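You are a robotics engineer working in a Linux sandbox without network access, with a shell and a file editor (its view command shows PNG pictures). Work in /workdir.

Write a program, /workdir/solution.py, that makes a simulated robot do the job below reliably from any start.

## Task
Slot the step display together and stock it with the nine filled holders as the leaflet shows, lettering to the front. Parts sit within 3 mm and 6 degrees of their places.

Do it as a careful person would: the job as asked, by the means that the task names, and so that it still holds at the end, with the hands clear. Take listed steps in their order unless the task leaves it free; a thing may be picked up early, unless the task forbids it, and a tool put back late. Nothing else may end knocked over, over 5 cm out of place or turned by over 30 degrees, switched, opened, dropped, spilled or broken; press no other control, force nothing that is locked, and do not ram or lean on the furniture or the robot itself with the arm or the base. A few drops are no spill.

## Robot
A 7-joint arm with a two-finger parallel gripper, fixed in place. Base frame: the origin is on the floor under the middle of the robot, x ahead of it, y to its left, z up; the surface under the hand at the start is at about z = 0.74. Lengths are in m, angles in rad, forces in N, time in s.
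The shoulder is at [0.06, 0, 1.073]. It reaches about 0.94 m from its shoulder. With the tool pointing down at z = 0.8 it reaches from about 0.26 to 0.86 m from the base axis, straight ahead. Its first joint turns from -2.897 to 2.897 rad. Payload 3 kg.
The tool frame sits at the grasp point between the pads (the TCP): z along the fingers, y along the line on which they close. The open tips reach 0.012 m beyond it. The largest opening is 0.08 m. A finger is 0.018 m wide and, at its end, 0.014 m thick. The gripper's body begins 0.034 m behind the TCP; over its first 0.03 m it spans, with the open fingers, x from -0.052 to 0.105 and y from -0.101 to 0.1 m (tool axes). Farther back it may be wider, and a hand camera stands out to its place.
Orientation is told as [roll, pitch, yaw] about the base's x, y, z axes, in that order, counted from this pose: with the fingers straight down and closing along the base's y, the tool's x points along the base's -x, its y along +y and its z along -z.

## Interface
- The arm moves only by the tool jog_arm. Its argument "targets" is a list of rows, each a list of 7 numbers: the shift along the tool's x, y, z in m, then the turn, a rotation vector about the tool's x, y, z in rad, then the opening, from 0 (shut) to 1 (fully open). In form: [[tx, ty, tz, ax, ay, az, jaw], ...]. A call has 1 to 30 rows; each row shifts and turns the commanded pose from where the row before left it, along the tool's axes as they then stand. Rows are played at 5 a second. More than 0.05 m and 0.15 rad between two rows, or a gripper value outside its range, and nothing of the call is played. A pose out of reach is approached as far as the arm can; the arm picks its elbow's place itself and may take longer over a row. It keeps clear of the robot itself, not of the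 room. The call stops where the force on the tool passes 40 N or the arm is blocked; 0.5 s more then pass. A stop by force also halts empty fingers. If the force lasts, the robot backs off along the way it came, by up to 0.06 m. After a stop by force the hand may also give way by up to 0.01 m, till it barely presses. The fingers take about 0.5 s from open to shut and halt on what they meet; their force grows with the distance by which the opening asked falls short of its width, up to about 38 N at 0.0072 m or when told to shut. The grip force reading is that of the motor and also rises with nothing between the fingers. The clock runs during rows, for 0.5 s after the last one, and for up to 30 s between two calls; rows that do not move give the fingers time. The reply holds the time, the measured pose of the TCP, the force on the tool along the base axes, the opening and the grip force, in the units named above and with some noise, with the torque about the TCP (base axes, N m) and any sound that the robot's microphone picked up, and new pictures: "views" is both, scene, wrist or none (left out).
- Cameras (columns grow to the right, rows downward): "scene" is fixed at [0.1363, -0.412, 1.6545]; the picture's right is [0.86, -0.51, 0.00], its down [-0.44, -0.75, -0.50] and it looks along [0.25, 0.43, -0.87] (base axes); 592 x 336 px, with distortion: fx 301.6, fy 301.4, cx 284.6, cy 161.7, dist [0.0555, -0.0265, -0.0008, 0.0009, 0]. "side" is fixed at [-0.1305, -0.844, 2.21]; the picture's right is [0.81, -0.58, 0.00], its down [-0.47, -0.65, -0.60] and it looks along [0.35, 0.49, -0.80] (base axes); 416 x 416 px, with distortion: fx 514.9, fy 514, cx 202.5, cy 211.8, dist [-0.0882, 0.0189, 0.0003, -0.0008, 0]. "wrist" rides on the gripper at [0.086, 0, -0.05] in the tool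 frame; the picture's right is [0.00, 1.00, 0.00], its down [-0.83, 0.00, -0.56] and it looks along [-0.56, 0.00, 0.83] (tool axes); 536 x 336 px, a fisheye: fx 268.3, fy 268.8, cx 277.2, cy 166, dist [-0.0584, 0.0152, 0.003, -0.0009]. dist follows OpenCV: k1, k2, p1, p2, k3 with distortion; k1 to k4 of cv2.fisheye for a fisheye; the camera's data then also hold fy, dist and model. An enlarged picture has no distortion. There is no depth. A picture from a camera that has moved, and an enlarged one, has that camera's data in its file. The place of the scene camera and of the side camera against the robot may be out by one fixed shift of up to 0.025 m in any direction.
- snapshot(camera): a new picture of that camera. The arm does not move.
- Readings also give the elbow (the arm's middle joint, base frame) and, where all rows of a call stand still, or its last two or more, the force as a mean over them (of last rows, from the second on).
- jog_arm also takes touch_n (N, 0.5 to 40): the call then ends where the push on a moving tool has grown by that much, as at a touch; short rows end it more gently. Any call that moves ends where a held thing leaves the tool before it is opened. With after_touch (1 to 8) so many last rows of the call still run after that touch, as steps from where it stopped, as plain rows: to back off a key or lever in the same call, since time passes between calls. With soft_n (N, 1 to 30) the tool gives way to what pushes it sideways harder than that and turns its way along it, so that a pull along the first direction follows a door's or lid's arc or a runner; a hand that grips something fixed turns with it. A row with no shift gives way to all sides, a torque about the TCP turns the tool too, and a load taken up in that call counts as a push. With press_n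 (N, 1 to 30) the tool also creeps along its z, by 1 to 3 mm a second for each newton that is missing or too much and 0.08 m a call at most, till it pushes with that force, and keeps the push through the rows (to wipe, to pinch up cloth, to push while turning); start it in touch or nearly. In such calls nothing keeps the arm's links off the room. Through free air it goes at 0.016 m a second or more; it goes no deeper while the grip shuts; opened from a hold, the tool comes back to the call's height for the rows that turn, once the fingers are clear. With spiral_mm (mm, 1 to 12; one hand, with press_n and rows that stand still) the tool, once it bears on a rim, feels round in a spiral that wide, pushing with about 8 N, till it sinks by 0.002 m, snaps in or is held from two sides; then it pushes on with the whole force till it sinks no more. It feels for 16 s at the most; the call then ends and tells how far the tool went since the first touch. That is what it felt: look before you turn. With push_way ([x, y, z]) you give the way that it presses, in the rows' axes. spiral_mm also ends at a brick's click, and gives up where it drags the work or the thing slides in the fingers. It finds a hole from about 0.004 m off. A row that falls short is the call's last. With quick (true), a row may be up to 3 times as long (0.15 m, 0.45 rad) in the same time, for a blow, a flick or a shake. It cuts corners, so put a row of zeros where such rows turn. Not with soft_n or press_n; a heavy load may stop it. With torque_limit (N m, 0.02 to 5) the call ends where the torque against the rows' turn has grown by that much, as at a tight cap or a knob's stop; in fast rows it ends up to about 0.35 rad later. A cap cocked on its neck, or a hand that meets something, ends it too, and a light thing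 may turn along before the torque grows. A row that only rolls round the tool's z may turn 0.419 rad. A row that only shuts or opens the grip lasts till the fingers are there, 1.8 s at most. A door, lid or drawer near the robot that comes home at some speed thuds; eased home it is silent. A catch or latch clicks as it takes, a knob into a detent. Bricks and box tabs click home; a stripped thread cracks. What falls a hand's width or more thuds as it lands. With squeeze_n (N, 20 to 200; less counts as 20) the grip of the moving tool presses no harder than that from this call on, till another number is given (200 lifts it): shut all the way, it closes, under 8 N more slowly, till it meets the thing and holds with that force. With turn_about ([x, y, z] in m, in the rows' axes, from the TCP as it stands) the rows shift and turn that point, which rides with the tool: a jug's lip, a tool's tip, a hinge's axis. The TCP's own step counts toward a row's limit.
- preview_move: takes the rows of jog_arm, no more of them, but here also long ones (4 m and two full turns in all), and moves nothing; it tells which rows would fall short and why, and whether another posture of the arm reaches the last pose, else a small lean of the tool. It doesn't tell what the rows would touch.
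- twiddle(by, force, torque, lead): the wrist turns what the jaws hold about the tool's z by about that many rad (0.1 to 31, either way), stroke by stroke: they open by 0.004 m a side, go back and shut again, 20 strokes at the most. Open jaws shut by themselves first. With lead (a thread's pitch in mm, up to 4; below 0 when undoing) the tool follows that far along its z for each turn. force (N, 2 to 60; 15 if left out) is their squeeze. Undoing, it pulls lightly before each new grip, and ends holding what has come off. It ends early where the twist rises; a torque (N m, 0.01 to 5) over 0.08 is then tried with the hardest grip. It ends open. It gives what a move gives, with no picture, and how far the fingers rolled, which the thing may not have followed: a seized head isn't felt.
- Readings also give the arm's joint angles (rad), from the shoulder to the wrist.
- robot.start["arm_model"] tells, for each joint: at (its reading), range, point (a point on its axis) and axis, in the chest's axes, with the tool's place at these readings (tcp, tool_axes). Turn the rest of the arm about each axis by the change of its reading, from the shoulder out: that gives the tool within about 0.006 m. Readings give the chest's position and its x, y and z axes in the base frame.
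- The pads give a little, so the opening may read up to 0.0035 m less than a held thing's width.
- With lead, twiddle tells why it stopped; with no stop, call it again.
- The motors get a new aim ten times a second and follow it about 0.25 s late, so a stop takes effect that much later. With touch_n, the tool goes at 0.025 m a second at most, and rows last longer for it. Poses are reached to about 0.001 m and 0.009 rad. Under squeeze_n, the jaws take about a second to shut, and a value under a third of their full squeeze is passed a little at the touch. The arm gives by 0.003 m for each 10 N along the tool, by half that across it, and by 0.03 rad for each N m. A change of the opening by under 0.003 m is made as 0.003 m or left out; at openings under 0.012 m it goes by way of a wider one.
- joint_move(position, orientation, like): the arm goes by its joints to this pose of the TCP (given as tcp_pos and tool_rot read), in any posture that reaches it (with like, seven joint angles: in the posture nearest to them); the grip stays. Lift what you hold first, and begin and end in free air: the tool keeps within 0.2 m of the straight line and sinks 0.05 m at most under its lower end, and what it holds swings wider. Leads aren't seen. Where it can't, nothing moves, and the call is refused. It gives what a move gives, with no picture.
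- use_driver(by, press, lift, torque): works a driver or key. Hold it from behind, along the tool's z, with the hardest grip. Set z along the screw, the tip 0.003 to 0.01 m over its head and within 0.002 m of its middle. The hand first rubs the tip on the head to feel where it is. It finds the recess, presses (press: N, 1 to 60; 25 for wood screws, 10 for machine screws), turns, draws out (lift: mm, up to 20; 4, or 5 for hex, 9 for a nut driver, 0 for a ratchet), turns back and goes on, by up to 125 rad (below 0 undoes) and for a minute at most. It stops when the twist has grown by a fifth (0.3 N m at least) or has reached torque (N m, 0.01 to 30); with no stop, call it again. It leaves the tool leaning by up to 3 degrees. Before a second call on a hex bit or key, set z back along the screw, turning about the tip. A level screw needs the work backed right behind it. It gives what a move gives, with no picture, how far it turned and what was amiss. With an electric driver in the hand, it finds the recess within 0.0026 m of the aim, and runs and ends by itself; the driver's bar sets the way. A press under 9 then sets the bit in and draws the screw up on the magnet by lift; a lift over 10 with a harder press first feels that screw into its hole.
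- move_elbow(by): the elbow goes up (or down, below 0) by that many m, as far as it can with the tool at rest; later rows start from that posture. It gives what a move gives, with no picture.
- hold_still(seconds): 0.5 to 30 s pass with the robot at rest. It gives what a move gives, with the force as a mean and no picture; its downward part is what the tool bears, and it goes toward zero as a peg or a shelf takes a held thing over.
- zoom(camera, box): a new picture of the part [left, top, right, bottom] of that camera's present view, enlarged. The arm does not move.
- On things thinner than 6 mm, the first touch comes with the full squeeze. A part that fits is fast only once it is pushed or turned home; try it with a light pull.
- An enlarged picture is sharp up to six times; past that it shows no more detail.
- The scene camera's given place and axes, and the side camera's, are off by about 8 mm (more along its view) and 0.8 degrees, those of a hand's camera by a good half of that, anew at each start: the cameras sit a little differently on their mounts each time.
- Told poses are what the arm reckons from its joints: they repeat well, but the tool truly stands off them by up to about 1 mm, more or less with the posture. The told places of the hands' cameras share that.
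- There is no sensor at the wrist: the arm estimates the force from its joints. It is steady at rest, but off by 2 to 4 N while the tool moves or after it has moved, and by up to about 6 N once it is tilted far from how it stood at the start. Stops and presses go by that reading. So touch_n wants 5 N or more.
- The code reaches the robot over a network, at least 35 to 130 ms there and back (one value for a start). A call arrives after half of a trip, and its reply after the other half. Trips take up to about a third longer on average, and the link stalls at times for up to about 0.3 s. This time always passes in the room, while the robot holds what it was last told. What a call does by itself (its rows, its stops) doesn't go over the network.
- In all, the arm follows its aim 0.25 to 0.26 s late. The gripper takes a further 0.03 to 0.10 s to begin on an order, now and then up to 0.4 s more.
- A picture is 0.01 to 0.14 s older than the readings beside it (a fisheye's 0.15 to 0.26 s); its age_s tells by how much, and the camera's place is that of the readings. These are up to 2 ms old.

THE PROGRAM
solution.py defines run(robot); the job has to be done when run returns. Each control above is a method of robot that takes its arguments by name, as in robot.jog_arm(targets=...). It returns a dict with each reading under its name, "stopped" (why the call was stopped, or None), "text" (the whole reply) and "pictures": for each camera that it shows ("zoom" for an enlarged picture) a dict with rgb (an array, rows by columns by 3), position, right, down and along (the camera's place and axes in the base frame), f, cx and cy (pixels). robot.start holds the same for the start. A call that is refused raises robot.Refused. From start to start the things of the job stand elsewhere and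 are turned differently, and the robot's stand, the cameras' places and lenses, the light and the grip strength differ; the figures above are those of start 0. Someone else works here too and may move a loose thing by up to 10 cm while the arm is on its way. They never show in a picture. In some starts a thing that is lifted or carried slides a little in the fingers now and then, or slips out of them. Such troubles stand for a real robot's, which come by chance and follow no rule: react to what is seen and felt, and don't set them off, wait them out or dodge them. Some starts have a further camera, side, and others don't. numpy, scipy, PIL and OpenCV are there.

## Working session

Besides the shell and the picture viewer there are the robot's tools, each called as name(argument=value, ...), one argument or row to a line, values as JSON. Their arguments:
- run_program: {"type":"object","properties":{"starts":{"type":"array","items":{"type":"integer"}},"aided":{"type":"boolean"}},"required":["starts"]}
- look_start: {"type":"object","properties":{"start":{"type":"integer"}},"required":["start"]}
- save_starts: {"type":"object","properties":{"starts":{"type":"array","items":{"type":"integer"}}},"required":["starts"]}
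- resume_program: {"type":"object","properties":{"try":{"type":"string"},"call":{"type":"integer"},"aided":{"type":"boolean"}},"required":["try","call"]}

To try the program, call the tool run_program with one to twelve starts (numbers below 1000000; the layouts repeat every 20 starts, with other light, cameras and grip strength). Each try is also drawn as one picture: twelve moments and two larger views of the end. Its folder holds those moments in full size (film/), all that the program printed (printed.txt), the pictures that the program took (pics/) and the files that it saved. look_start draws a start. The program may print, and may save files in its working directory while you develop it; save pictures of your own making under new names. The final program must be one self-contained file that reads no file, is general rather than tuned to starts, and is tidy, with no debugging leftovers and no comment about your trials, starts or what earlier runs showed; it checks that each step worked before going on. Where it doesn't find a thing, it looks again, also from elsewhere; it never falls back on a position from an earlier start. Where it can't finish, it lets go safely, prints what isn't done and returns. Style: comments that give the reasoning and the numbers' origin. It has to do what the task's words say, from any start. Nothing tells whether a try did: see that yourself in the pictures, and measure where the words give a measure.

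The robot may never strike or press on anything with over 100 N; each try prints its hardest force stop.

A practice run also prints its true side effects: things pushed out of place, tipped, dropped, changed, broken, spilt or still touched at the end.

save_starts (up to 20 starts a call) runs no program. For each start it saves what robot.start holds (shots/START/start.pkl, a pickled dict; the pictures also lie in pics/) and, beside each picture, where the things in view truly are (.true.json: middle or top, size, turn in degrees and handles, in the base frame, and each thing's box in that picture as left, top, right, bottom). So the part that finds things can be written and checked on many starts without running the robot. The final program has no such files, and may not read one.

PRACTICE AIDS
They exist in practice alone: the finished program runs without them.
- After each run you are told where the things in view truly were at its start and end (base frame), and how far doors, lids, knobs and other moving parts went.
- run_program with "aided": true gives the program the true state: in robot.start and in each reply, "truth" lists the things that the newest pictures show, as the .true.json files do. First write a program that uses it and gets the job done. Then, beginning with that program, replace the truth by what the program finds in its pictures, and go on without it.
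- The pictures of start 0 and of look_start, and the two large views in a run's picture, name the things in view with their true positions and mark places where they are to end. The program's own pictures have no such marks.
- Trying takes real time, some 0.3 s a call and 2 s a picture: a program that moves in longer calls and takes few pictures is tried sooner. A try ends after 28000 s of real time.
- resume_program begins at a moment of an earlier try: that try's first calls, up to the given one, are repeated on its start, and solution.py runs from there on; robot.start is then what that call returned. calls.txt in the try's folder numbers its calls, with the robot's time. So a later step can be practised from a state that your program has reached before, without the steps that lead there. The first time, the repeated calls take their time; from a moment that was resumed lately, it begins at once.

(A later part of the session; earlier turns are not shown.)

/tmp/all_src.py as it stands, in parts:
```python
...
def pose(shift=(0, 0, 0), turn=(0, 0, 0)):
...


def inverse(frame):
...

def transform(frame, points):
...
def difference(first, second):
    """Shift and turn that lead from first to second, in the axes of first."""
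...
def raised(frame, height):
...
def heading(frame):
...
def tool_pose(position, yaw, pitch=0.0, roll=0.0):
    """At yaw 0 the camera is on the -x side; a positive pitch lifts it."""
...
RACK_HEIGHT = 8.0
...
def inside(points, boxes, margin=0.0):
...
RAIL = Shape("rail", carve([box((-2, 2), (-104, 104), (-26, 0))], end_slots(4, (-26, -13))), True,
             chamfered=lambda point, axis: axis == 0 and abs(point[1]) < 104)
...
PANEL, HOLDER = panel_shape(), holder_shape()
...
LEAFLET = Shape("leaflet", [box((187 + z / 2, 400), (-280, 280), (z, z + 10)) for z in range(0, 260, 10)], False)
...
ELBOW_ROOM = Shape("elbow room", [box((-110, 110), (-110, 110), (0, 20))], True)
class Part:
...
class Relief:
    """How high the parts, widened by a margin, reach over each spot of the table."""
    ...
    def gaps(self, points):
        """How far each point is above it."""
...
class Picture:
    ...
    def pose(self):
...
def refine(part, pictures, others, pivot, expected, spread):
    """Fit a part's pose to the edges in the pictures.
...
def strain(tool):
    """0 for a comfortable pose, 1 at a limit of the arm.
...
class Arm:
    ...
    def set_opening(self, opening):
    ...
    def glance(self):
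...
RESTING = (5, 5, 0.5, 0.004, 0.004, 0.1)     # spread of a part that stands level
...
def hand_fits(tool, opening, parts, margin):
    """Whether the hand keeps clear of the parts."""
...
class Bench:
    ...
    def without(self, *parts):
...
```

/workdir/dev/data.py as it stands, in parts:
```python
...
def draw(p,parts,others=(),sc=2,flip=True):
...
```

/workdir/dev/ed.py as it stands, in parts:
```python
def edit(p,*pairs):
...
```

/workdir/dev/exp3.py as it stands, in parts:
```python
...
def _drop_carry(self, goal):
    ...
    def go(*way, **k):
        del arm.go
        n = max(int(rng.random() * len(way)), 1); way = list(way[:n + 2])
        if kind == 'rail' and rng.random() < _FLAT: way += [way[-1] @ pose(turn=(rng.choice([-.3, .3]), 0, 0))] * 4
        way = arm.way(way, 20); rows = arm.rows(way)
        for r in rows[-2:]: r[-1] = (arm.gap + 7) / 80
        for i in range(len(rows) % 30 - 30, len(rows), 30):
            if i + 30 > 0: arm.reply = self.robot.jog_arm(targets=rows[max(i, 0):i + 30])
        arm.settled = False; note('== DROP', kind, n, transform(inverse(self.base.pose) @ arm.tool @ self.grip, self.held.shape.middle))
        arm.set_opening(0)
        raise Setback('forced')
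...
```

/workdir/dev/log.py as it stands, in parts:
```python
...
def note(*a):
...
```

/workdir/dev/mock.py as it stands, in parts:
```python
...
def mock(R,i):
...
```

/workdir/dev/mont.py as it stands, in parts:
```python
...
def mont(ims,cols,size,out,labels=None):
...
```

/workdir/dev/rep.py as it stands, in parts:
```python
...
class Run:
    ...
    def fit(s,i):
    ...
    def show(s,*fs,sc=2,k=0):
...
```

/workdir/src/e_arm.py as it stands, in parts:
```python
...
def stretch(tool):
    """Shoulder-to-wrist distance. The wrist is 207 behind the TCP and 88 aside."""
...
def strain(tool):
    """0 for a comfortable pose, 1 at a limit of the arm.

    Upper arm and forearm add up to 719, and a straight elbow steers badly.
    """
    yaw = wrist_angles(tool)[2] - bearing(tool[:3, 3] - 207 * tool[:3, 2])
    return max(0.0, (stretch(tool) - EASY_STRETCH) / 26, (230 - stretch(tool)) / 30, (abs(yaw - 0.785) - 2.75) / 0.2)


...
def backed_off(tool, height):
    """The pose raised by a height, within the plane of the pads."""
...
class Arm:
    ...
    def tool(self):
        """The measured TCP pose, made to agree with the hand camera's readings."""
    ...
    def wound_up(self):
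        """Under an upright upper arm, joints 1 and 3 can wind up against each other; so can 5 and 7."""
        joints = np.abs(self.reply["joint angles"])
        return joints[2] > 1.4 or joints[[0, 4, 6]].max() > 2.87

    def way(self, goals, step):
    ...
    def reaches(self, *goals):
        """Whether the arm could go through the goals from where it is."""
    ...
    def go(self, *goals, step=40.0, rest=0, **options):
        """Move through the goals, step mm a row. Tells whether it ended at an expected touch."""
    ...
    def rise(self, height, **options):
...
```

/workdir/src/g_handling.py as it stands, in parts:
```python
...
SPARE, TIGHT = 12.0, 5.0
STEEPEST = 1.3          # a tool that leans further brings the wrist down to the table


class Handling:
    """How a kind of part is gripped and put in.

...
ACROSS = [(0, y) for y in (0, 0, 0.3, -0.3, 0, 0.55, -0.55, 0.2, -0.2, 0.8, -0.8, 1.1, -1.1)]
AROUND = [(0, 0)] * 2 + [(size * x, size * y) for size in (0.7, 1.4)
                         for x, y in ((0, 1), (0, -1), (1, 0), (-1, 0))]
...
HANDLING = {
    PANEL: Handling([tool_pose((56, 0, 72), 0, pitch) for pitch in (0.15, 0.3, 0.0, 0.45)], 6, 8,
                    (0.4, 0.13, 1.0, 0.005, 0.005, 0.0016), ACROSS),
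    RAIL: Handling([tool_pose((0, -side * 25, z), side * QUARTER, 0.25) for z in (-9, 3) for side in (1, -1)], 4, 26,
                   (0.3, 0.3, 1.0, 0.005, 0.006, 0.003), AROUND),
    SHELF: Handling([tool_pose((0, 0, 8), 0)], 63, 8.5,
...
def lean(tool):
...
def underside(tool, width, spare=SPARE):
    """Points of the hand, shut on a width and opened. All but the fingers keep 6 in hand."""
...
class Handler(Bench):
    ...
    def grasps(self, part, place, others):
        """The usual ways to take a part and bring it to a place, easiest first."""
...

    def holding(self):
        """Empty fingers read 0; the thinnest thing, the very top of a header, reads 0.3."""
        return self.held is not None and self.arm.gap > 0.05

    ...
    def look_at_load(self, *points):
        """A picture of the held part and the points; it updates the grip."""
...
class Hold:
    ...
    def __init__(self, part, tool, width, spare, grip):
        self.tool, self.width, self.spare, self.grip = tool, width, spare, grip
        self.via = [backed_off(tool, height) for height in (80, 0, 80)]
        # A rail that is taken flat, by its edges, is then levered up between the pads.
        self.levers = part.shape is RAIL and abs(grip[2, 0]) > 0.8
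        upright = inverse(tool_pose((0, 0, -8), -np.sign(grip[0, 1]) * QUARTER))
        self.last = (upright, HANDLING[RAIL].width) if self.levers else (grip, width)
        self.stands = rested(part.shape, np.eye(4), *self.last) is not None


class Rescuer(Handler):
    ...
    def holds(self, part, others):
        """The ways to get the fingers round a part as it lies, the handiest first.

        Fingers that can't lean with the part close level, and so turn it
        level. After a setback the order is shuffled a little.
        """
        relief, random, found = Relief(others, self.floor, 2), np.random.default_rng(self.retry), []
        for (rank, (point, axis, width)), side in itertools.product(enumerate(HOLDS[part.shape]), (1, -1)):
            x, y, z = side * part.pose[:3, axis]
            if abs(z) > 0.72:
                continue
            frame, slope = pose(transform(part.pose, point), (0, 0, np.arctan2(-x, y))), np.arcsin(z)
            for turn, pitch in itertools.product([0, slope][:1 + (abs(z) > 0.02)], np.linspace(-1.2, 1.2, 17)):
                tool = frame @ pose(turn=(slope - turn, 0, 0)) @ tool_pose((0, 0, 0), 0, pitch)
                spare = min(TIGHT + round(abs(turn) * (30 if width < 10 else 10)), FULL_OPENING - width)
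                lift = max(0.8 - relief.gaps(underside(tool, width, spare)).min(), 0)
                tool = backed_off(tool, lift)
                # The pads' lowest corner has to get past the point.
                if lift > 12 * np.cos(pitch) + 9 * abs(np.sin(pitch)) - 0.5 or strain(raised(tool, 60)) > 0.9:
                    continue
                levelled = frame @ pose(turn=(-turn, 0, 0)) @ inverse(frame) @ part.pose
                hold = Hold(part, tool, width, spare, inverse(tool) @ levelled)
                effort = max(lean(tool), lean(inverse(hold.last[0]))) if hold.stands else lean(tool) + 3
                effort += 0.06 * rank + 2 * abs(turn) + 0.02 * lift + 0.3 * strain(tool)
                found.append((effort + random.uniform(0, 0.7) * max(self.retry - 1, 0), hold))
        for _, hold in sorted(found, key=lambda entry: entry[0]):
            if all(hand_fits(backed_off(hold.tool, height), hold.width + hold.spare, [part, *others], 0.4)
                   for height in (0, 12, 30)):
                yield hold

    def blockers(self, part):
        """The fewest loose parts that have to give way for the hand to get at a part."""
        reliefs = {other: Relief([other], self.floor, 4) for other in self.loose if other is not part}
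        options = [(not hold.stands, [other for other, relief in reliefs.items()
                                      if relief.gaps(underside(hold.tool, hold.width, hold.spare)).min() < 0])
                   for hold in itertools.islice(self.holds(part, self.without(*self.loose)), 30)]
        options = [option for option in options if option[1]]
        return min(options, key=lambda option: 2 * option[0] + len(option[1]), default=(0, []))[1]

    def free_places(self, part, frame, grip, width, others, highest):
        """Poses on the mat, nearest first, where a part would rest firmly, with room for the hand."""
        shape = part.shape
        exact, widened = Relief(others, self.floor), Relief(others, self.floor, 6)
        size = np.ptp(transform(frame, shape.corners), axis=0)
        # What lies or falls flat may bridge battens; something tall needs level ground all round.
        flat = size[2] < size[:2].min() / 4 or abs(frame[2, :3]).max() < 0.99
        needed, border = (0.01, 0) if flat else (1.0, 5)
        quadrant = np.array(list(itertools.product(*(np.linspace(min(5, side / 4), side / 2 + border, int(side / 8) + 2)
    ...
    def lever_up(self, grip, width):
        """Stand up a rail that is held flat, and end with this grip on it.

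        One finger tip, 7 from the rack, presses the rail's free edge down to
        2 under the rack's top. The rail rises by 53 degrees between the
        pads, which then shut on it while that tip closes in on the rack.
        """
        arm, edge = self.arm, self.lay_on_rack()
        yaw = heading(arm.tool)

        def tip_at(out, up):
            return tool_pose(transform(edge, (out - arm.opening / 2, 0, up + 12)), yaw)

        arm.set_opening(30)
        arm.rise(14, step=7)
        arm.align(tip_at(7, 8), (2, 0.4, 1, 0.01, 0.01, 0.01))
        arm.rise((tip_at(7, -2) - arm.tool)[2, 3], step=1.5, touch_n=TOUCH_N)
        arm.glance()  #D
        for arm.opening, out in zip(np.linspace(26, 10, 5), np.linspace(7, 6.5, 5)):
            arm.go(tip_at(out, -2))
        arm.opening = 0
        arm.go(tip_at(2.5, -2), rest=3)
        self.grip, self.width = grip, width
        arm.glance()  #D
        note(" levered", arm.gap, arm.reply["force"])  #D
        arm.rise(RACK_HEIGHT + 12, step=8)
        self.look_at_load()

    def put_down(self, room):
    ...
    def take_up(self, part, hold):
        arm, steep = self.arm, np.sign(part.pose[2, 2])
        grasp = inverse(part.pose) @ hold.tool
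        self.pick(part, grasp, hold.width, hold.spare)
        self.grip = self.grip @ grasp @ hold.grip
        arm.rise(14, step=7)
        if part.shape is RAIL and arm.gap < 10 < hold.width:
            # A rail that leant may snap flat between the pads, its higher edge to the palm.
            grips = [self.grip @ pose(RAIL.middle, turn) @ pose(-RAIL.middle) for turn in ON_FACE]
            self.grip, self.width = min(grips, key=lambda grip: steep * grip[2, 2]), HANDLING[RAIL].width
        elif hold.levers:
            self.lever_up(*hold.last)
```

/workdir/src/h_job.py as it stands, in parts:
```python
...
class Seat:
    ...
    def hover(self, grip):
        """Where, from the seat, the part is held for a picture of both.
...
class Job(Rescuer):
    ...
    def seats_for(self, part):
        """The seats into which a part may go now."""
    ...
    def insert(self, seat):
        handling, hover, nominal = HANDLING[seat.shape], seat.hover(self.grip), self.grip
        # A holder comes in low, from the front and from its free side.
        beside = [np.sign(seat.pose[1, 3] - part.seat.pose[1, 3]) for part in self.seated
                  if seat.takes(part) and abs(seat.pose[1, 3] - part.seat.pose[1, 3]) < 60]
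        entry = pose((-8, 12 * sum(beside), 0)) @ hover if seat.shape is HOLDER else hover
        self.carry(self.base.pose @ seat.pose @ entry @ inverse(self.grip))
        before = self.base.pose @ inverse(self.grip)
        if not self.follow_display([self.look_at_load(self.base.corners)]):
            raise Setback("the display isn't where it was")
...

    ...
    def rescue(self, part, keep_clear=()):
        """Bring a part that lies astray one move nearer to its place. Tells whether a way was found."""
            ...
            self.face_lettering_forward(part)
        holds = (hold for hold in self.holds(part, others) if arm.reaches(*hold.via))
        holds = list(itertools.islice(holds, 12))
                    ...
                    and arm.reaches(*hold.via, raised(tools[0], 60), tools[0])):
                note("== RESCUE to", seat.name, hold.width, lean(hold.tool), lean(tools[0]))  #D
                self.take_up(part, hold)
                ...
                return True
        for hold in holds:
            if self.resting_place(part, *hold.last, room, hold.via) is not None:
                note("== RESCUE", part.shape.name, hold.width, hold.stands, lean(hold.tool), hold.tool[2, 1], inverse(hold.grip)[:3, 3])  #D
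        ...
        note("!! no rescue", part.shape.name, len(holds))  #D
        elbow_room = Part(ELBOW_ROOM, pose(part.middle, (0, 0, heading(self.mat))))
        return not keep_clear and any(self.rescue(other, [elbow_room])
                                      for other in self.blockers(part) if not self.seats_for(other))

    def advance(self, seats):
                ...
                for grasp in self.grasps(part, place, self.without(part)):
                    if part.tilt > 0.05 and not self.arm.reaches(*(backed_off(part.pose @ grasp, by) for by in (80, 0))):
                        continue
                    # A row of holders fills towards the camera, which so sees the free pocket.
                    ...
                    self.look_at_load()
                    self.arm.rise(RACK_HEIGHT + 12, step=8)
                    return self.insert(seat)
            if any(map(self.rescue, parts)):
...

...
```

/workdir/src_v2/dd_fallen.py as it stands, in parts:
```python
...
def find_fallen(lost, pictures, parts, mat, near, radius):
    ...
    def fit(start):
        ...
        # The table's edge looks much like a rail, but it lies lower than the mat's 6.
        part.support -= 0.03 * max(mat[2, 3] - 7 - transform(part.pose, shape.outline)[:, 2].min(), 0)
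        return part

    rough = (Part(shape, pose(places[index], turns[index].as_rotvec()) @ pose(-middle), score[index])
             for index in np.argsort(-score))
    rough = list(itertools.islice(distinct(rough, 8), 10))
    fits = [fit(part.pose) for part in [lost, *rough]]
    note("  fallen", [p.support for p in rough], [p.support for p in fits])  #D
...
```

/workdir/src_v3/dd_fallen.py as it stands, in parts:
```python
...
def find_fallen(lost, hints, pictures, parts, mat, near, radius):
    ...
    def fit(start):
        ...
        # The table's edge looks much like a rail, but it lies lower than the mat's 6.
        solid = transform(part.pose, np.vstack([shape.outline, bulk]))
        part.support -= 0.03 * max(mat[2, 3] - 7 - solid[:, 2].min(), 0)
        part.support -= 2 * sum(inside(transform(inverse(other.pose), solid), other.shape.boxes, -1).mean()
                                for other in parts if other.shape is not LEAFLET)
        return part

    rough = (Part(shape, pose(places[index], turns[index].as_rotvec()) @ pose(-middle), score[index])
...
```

View /tmp/m.png

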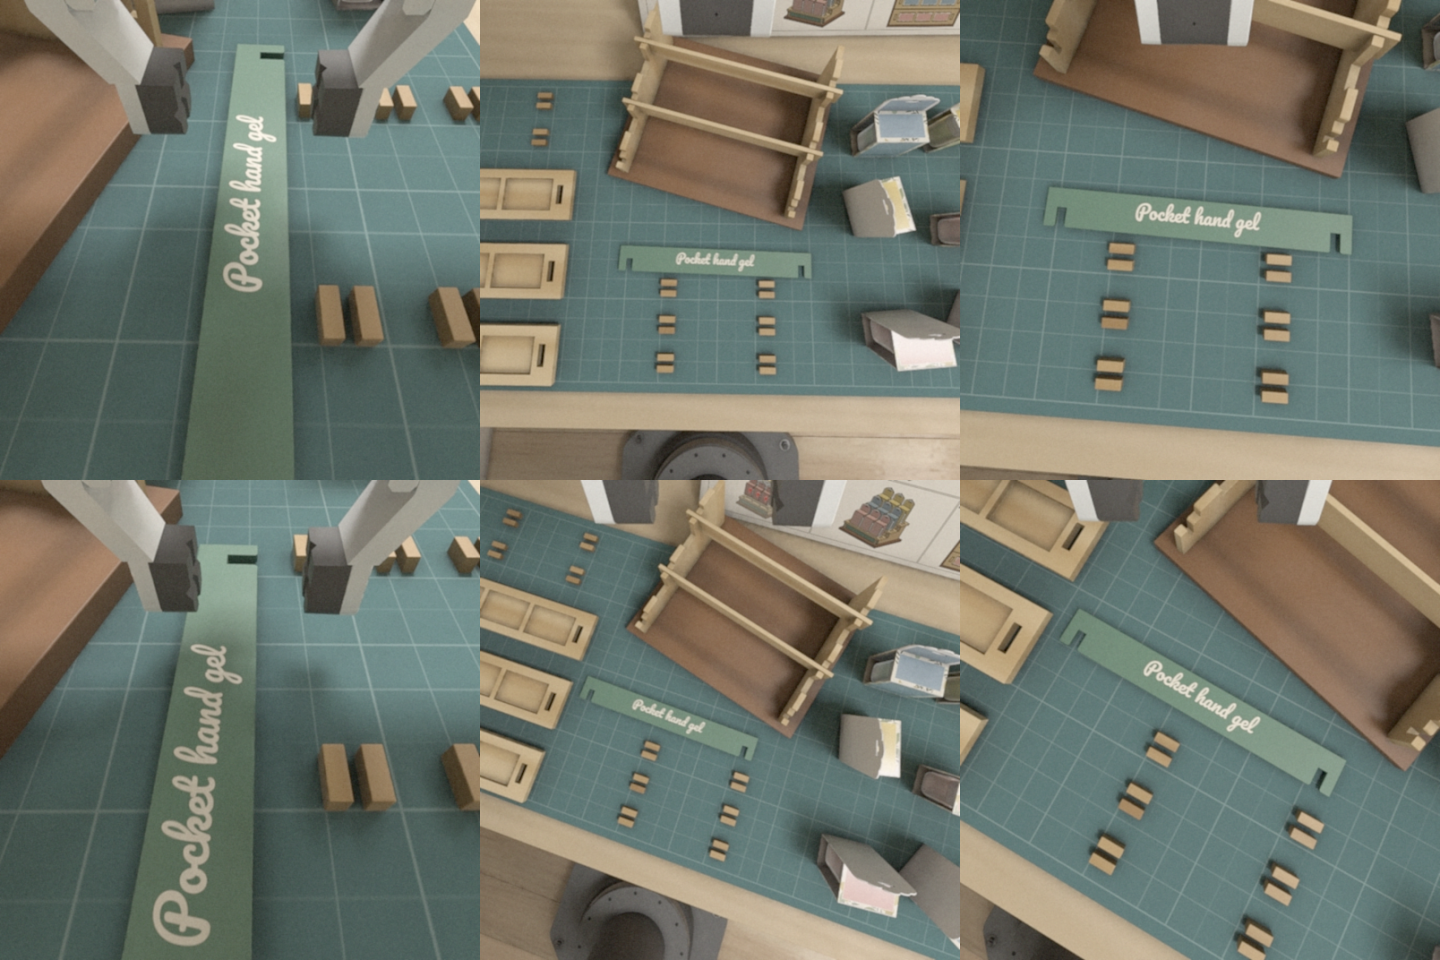

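```bash
cd /workdir && grep -E "display|==|SETBACK|!! jog" runs/026_start51/log.txt | grep -E " p(6[0-9]|7[0-9]|80) " | cut -c1-130; cat > dev/t1.py <<'EOF'
from rep import *
Q=Run('026_start51')
part,pics,others,span,spread,pivot=Q.fit(386)
r=refine(Part(RAIL,part.pose),pics,others,pose(part.middle),part.pose,RESTING); print(r.support,difference(part.pose,r.pose)*U)
mont([draw(pics[0],[part],others),Q.show(386)],2,700,'/tmp/m.png')
EOF
dev/py t1.py
```

```text
c260 p62 f276   display 8 0.66 [0.15 0.16 0.51 3.42 1.93 0.65]
c269 p65 f280 == middle rail 582.10
c283 p68 f286   display 8 0.83 [0.02 0.13 0.75 1.77 3.39 -0.29]
c306 p74 f293 == back rail 635.20
c320 p77 f307   display 8 0.19 [7.00 -5.00 0.13 3.62 -1.89 -39.09]
c320 p77 f308   display 110 0.33 [46.34 -6.68 -0.05 -0.97 -3.20 -239.72]
c320 p77 f309   display 20 0.76 [48.96 -6.02 0.03 -0.19 -3.07 -265.82]
c320 p77 f310   display 8 0.76 [48.98 -6.01 0.03 -0.13 -2.92 -265.94]
0.12201197753696688 [ 0.07 -0.51 -0.01  3.69  0.02 -0.04]
```

View /tmp/m.png

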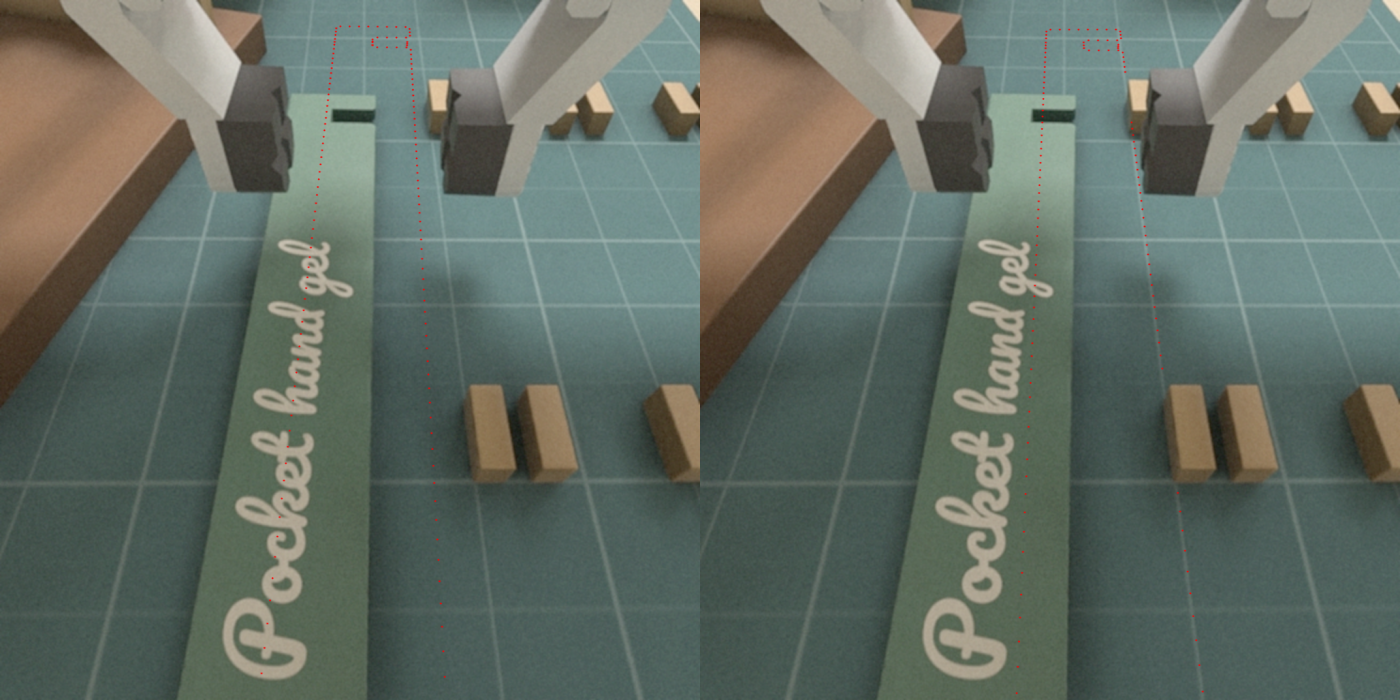

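```bash
cd /workdir && cp -r src src_v4 && cat > /tmp/e.py <<'EOF'
import sys; sys.path.insert(0,'dev')
from ed import *
edit('e_arm.py',
('''        joints = np.abs(self.reply["joint angles"])
        return joints[2] > 1.4 or joints[[0, 4, 6]].max() > 2.87
''','''        joints = np.array(self.reply["joint angles"])
        slack = abs(joints[:, None] - self.robot.start["arm_model"]["range"]).min(axis=1)
        return abs(joints[2]) > 1.4 or slack[[0, 4, 6]].min() < 0.02
'''),
('''    Upper arm and forearm add up to 719, and a straight elbow steers badly.
''','''    Upper arm and forearm span 213 to 719, and a straight elbow steers badly.
'''),
('(230 - stretch(tool)) / 30','(235 - stretch(tool)) / 18'))
edit('dd_fallen.py',
('''        solid = transform(part.pose, np.vstack([shape.outline, bulk]))
        part.support -= 0.03 * max(mat[2, 3] - 7 - solid[:, 2].min(), 0)
        part.support -= 2 * sum(inside(transform(inverse(other.pose), solid), other.shape.boxes, -1).mean()
                                for other in parts if other.shape is not LEAFLET)
        return part
''','''        part.support -= 0.03 * max(mat[2, 3] - 7 - transform(part.pose, shape.outline)[:, 2].min(), 0)
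        # No part lies within another; least of all within its twin, whose edges would fit it.
        for other in (other for other in parts if other.shape is not LEAFLET):
            for solid, margin in [(np.vstack([shape.outline, bulk]), -1), (bulk, 0)][:1 + (other.shape is shape)]:
                part.support -= 2 * inside(transform(inverse(other.pose) @ part.pose, solid), other.shape.boxes, margin).mean()
        return part
'''))
edit('g_handling.py',
('''STEEPEST = 1.3          # a tool that leans further brings the wrist down to the table
''','''STEEPEST = 1.3          # a tool that leans further brings the wrist down to the table
# Rails travel this far to the left. One that slips then lands with an end standing out
# from the other rails and the base, where the fingers get round it, 10 short of the shelves.
RAIL_ASIDE = 48.0
'''),
('(0.3, 0.3, 1.0, 0.005, 0.006, 0.003), AROUND)','(0.3, 0.3, 1.0, 0.005, 0.006, 0.003), ACROSS)'),
('''    def holding(self):
''','''    def lift(self):
        """Lift the held part clear of the racks, and a rail from among the others also aside."""
        arm, others = self.arm, self.without(self.held)
        goal = raised(arm.tool, RACK_HEIGHT + 12)
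        aside = pose(RAIL_ASIDE * self.mat[:3, 1]) @ goal
        load = inverse(self.mat) @ arm.tool @ self.grip
        if (self.held.shape is RAIL and abs(load[1, 1]) > 0.999 and abs(load[1, 3] - RACK_Y) < 15
                and hand_fits(aside, self.width, others, 2)
                and Relief(others, self.floor, 4).gaps(transform(aside @ self.grip, RAIL.outline)).min() > 0):
            goal = aside
        arm.go(raised(arm.tool, 6), goal, step=14)

    def holding(self):
'''),
('''        for _, hold in sorted(found, key=lambda entry: entry[0]):
            if all(hand_fits(backed_off(hold.tool, height), hold.width + hold.spare, [part, *others], 0.4)
                   for height in (0, 12, 30)):
                yield hold
''','''        for _, hold in sorted(found, key=lambda entry: entry[0]):
            # Nothing else may come between the fingers, even if the part turns flat between them.
            if hand_fits(hold.tool, max(hold.width - 22, min(hold.width, 4)), others, -0.5) and all(
                    hand_fits(backed_off(hold.tool, height), hold.width + hold.spare, [part, *others], 0.4)
                    for height in (0, 12, 30)):
                yield hold
'''),
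('''        arm.rise(RACK_HEIGHT + 12, step=8)
        self.look_at_load()
''','''        self.lift()
        self.look_at_load()
'''),
('''            self.grip, self.width = min(grips, key=lambda grip: steep * grip[2, 2]), HANDLING[RAIL].width
''','''            self.grip, self.width = min(grips, key=lambda grip: steep * grip[2, 2]), HANDLING[RAIL].width
            self.look_at_load()
'''))
span('g_handling.py','    def blockers(self, part):','    def free_places','''    def blockers(self, part, movable):
        """The fewest parts that have to give way for the hand to get at a part, each with the room to leave free."""
        reliefs, options = {other: Relief([other], self.floor, 4) for other in movable}, []
        for hold in itertools.islice(self.holds(part, self.without(part, *movable)), 30):
            hand = underside(hold.tool, hold.width, hold.spare)
            room = Part(ELBOW_ROOM, pose(hold.tool[:3, 3], (0, 0, heading(self.mat))))
            if found := [(other, room) for other, relief in reliefs.items() if relief.gaps(hand).min() < 0]:
                options.append((2 * (not hold.stands) + len(found), found))
        return min(options, key=lambda option: option[0], default=(0, []))[1]

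''')
edit('h_job.py',
('''        elbow_room = Part(ELBOW_ROOM, pose(part.middle, (0, 0, heading(self.mat))))
        return not keep_clear and any(self.rescue(other, [elbow_room])
                                      for other in self.blockers(part) if not self.seats_for(other))
''','''        movable = [other for other in self.loose if other is not part and not self.seats_for(other)]
        return not keep_clear and any(self.rescue(other, [room]) for other, room in self.blockers(part, movable))
'''),
('''                    if part.tilt > 0.05 and not self.arm.reaches(*(backed_off(part.pose @ grasp, by) for by in (80, 0))):
''','''                    if self.retry and not self.arm.reaches(*(backed_off(part.pose @ grasp, by) for by in (80, 0))):
'''),
('''                    self.arm.rise(RACK_HEIGHT + 12, step=8)
''','''                    self.lift()
'''),
('''        entry = pose((-8, 12 * sum(beside), 0)) @ hover if seat.shape is HOLDER else hover
''','''        entry = pose({HOLDER: (-8, 12 * sum(beside), 0), RAIL: (0, RAIL_ASIDE, 0)}.get(seat.shape, (0, 0, 0))) @ hover
'''))
EOF
python3 /tmp/e.py; cat > dev/t1.py <<'EOF'
from mock import *
for d in sorted(glob.glob('/workdir/runs/02[456]_*')):
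    R=Run(d.split('/')[-1]); i=next(i for i,p in enumerate(R.P) if len(p['parts'])>15)
    j=mock(R,i); rails=[p for p in j.parts if p.shape is RAIL]
    g=min(rails,key=lambda p:stretch(p.pose@HANDLING[RAIL].grasps[0]))
    print(d[-9:], np.round([transform(inverse(j.mat),p.middle)[1] for p in rails],1), np.round(heading(inverse(j.mat)@g.pose),4), np.round([stretch(g.pose@k) for k in HANDLING[RAIL].grasps]), round(min(stretch(p.pose@HANDLING[p.shape].grasps[0]) for p in j.loose if p.shape is not RAIL)))
EOF
dev/py t1.py | sort -k9 | awk '{print}' | head -40
```

```text
tart21000 [-6.2 -6.3 -6.1] -0.0 [225. 222. 219. 216.] 275
tart21606 [-1.9 -1.8 -1.8] -0.0007 [268. 256. 263. 250.] 220
5_start33 [-0.6 -0.6 -0.5] -0.0 [268. 256. 264. 251.] 267
tart21303 [-9.7 -9.7 -9.7] 0.0006 [271. 267. 266. 263.] 322
tart21202 [0.5 0.5 0.4] -0.0003 [294. 287. 290. 283.] 325
5_start34 [-1.5 -1.5 -1.6] -0.0016 [309. 297. 305. 293.] 316
tart21707 [2.6 2.6 2.7] -0.0019 [331. 315. 328. 311.] 303
5_start32 [0.9 0.9 1.1] -0.0008 [333. 330. 329. 326.] 355
tart21808 [-1.  -1.1 -0.9] -0.0001 [340. 334. 337. 330.] 379
tart22010 [-1.  -1.1 -0.9] -0.0012 [354. 343. 351. 339.] 379
tart22111 [0.6 0.6 0.7] 0.0006 [379. 377. 376. 373.] 435
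5_start35 [0.7 0.8 0.8] -0.0001 [387. 381. 384. 377.] 396
tart21505 [0.4 0.4 0.3] -0.0006 [387. 381. 384. 377.] 423
tart21404 [-1.8 -1.9 -1.8] -0.003 [401. 391. 398. 387.] 417
tart21101 [-2.1 -2.2 -2.1] 0.0005 [416. 402. 414. 399.] 390
tart21909 [-1.1 -1.2 -1.1] -0.0012 [417. 403. 414. 399.] 419Traceback (most recent call last):
  File "/workdir/dev/t1.py", line 3, in <module>
    R=Run(d.split('/')[-1]); i=next(i for i,p in enumerate(R.P) if len(p['parts'])>15)
                               ~~~~^^^^^^^^^^^^^^^^^^^^^^^^^^^^^^^^^^^^^^^^^^^^^^^^^^^
StopIteration
```

```bash
cd /workdir && cat > /tmp/e.py <<'EOF'
import sys; sys.path.insert(0,'dev')
from ed import *
edit('g_handling.py',
('abs(load[1, 3] - RACK_Y) < 15','abs(load[1, 3]) < 20'),
('''                found.append((effort + random.uniform(0, 0.7) * max(self.retry - 1, 0), hold))
        for _, hold in sorted(found, key=lambda entry: entry[0]):
            # Nothing else may come between the fingers, even if the part turns flat between them.
            if hand_fits(hold.tool, max(hold.width - 22, min(hold.width, 4)), others, -0.5) and all(
''','''                # A rail that is taken askew may snap flat between the pads.
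                least = HANDLING[RAIL].width if part.shape is RAIL and turn else width
                found.append((effort + random.uniform(0, 0.7) * max(self.retry - 1, 0), least, hold))
        for _, least, hold in sorted(found, key=lambda entry: entry[0]):
            if hand_fits(hold.tool, least, others, 0) and all(
'''),
('''            # A rail that leant may snap flat between the pads, its higher edge to the palm.
''','''            # It has snapped flat between the pads, its higher edge to the palm.
'''))
edit('h_job.py',
('''                    if self.retry and not self.arm.reaches(*(backed_off(part.pose @ grasp, by) for by in (80, 0))):
''','''                    way = [backed_off(part.pose @ grasp, height) for height in (80, 0)]
                    if (self.retry or part.tilt > 0.05) and not self.arm.reaches(*way):
'''))
EOF
python3 /tmp/e.py; cat dev/fake.py | head -40; cat > dev/t3.py <<'EOF'
from mock import *
# the stuck rails of run 026, moved 48 to the left
for s,i in ((36,46),(47,93),(50,94),(51,63),(52,45),(53,63),(55,46),(55,76),(60,87),(61,45)):
    R=Run(f'026_start{s}'); j=mock(R,i); j.face_lettering_forward=lambda b:None
    bad=[p for p in j.loose if p.shape is RAIL and min(abs(transform(inverse(j.base.pose),p.middle)[0]-x) for x in (-130,-166,-202))>2.5]
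    for p in bad: p.pose=pose(48*j.mat[:3,1])@p.pose
    for p in bad:
        t=time.time(); g=j.grasps(p,p.pose,j.without(p)); H=list(itertools.islice(j.holds(p,j.without(p)),12))
        print(s,i,transform(inverse(j.base.pose),p.middle),p.pose[2,:3],'grasps',len(g),'holds',[(h.width,round(inverse(h.grip)[1,3]),round(lean(h.tool),1),h.levers) for h in H[:3]])
        j.take_up=lambda p,h:None; j.put_down=lambda r:None
        print('   ',j.rescue(p),round(time.time()-t))
EOF
dev/py t3.py 2>&1 | sed 's/np.float64//g; s/np\.//g'
```

```text
# crude offline check for name errors
import subprocess,sys,ast,builtins
src=open('/workdir/solution.py').read(); t=ast.parse(src)
names={n.id for n in ast.walk(t) if isinstance(n,ast.Name) and isinstance(n.ctx,ast.Load)}
defs={n.id for n in ast.walk(t) if isinstance(n,ast.Name) and not isinstance(n.ctx,ast.Load)}|{n.name for n in ast.walk(t) if isinstance(n,(ast.FunctionDef,ast.ClassDef,ast.ExceptHandler))}|{n.arg for n in ast.walk(t) if isinstance(n,ast.arg)}|{(a.asname or a.name) for n in ast.walk(t) if isinstance(n,(ast.Import,ast.ImportFrom)) for a in n.names}
print('undefined',names-defs-set(dir(builtins)))
attrs={n.attr for n in ast.walk(t) if isinstance(n,ast.Attribute)}
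print('unused',{d for d in defs-names-attrs if d and not d.startswith('_')})
36 46 [-180.31   53.36   -4.43] [-0.89  0.    0.46] grasps 0 holds [(26, 72, (0.0), True_), (26, 72, (0.1), True_), (26, 72, (0.1), True_)]
== RESCUE to front rail 26 0.0 0.0
    True 1
47 93 [-90.86  45.31  13.32] [ 0.01 -0.    1.  ] grasps 0 holds [(4, 95, (0.0), False_), (4, 95, (0.0), False_), (4, 95, (0.2), False_)]
== RESCUE rail 4 True 0.01 -0.01 [-0. 95. -3.]
    True 5
50 94 [-117.35   46.47   -3.22] [ 0.97 -0.03  0.25] grasps 0 holds [(26, 95, (0.0), True_), (26, 95, (0.1), True_), (26, -95, (0.0), True_)]
== RESCUE to back rail 26 0.0 0.0
    True 1
51 63 [-101.5    51.71   -3.17] [-0.83 -0.    0.55] grasps 0 holds [(26, 95, (0.0), True_), (26, 95, (0.0), True_), (26, 72, (0.3), True_)]
== RESCUE to front rail 26 0.0 0.0
    True 1
52 45 [-108.22   50.82  -10.21] [1.   0.   0.01] grasps 0 holds [(26, 95, (0.2), True_), (26, 95, (0.2), True_), (26, 95, (0.3), True_)]
== RESCUE to front rail 26 0.15 0.0
    True 0
53 63 [-105.26   45.51   -9.94] [ 1.    0.   -0.03] grasps 0 holds [(26, 95, (0.2), True_), (26, 95, (0.1), True_), (26, 95, (0.3), True_)]
== RESCUE to front rail 26 0.15 0.0
    True 1
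55 46 [-192.16   43.65   -2.69] [ 1. -0. -0.] grasps 0 holds [(26, 72, (0.0), True_), (26, 72, (0.0), True_), (26, 72, (0.2), True_)]
== RESCUE to front rail 26 0.0 0.0
    True 1
55 76 [-192.51   43.69   -2.25] [ 1. -0. -0.] grasps 0 holds [(26, 0, (0.0), True_), (26, 0, (0.0), True_), (26, 30, (0.0), True_)]
!! no rescue rail 12
!! no rescue shelf 12
    False 15
55 76 [-109.58   43.23   -5.7 ] [-0.95  0.   -0.32] grasps 0 holds [(26, 95, (0.0), True_), (26, 95, (0.0), True_), (26, 95, (0.2), True_)]
== RESCUE to back rail 26 0.0 0.0
    True 1
60 87 [-177.35   50.59    1.23] [0.01 0.   1.  ] grasps 0 holds [(4, 72, (0.0), False_), (4, 72, (0.0), False_), (4, 72, (0.0), False_)]
== RESCUE rail 4 True 0.01 -0.01 [ 0. 72. -3.]
    True 5
61 45 [-107.45   23.18   -9.82] [1.   0.   0.02] grasps 0 holds []
!! no rescue rail 0
    False 0
```

```bash
cd /workdir && cat > /tmp/e.py <<'EOF'
import sys; sys.path.insert(0,'dev')
from ed import *
edit('g_handling.py',
('upright = inverse(tool_pose((0, 0, -8),','upright = inverse(tool_pose((0, 0, -3),'),
('''        pads, which then shut on it while that tip closes in on the rack.
''','''        pads, which then shut on it while that tip closes in on the rack.
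        They let it settle on the mat, and take it again 5 higher up.
'''),
('''        self.grip, self.width = grip, width
        arm.glance()  #D
''','''        arm.set_opening(width + 3)
        arm.rise(5, step=5)
        arm.set_opening(0)
        self.grip, self.width = grip, width
        arm.glance()  #D
'''))
span('h_job.py','        holds = (hold for hold in self.holds(part, others) if arm.reaches(*hold.via))','                note("== RESCUE to"','''        holds = list(itertools.islice(self.holds(part, others), 80))
        # Panels and rails don't stand well alone, so they go straight in if the hand has room there.
        for hold, seat in itertools.product(holds, self.seats_for(part)[:{PANEL: 2, RAIL: 1}.get(part.shape, 0)]):
            grip, width = hold.last
            tools = [self.base.pose @ seat.pose @ place @ inverse(grip) for place in (np.eye(4), seat.hover(grip))]
            if (hold.stands and strain(raised(tools[0], 40)) < 0.9
                    and all(hand_fits(tool, width + SPARE, others, 2) for tool in tools)
                    and arm.reaches(*hold.via, raised(tools[0], 60), tools[0])):
''')
edit('h_job.py',('''        for hold in holds:
            if self.resting_place''','''        for hold in itertools.islice((hold for hold in holds if arm.reaches(*hold.via)), 12):
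            if self.resting_place'''))
EOF
python3 /tmp/e.py; dev/py t3.py 2>&1 | grep -v "^    " | cut -c1-60; sed -i 's/n = max(int(rng.random() \* len(way)), 1)/n = max(int(rng.random() ** 1.4 * len(way)), 1)/' dev/exp3.py; cat > dev/plan.py <<'EOF'
_SEED = 3; _PLAN = dict(panel=0, rail=3, shelf=0, holder=0); _STOP = 5; _CALLS = 850; _FLAT = 0.5
EOF
dev/mk.sh dev/log.py dev/exp3.py dev/plan.py; python3 dev/fake.py
```

```text
36 46 [-180.31   53.36   -4.43] [-0.89  0.    0.46] grasps 0
== RESCUE to front rail 26 0.0 0.0
47 93 [-90.86  45.31  13.32] [ 0.01 -0.    1.  ] grasps 0 ho
== RESCUE rail 4 True 0.01 -0.01 [-0. 95. -3.]
50 94 [-117.35   46.47   -3.22] [ 0.97 -0.03  0.25] grasps 0
== RESCUE to back rail 26 0.0 0.0
51 63 [-101.5    51.71   -3.17] [-0.83 -0.    0.55] grasps 0
== RESCUE to front rail 26 0.0 0.0
52 45 [-108.22   50.82  -10.21] [1.   0.   0.01] grasps 0 ho
== RESCUE to front rail 26 0.15 0.0
53 63 [-105.26   45.51   -9.94] [ 1.    0.   -0.03] grasps 0
== RESCUE to front rail 26 0.15 0.0
55 46 [-192.16   43.65   -2.69] [ 1. -0. -0.] grasps 0 holds
== RESCUE to front rail 26 0.0 0.0
55 76 [-192.51   43.69   -2.25] [ 1. -0. -0.] grasps 0 holds
== RESCUE to front rail 26 0.0 0.0
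55 76 [-109.58   43.23   -5.7 ] [-0.95  0.   -0.32] grasps 0
== RESCUE to back rail 26 0.0 0.0
60 87 [-177.35   50.59    1.23] [0.01 0.   1.  ] grasps 0 ho
== RESCUE to front rail 4 0.3 0.3
61 45 [-107.45   23.18   -9.82] [1.   0.   0.02] grasps 0 ho
!! no rescue rail 0
undefined set()
unused set()
```

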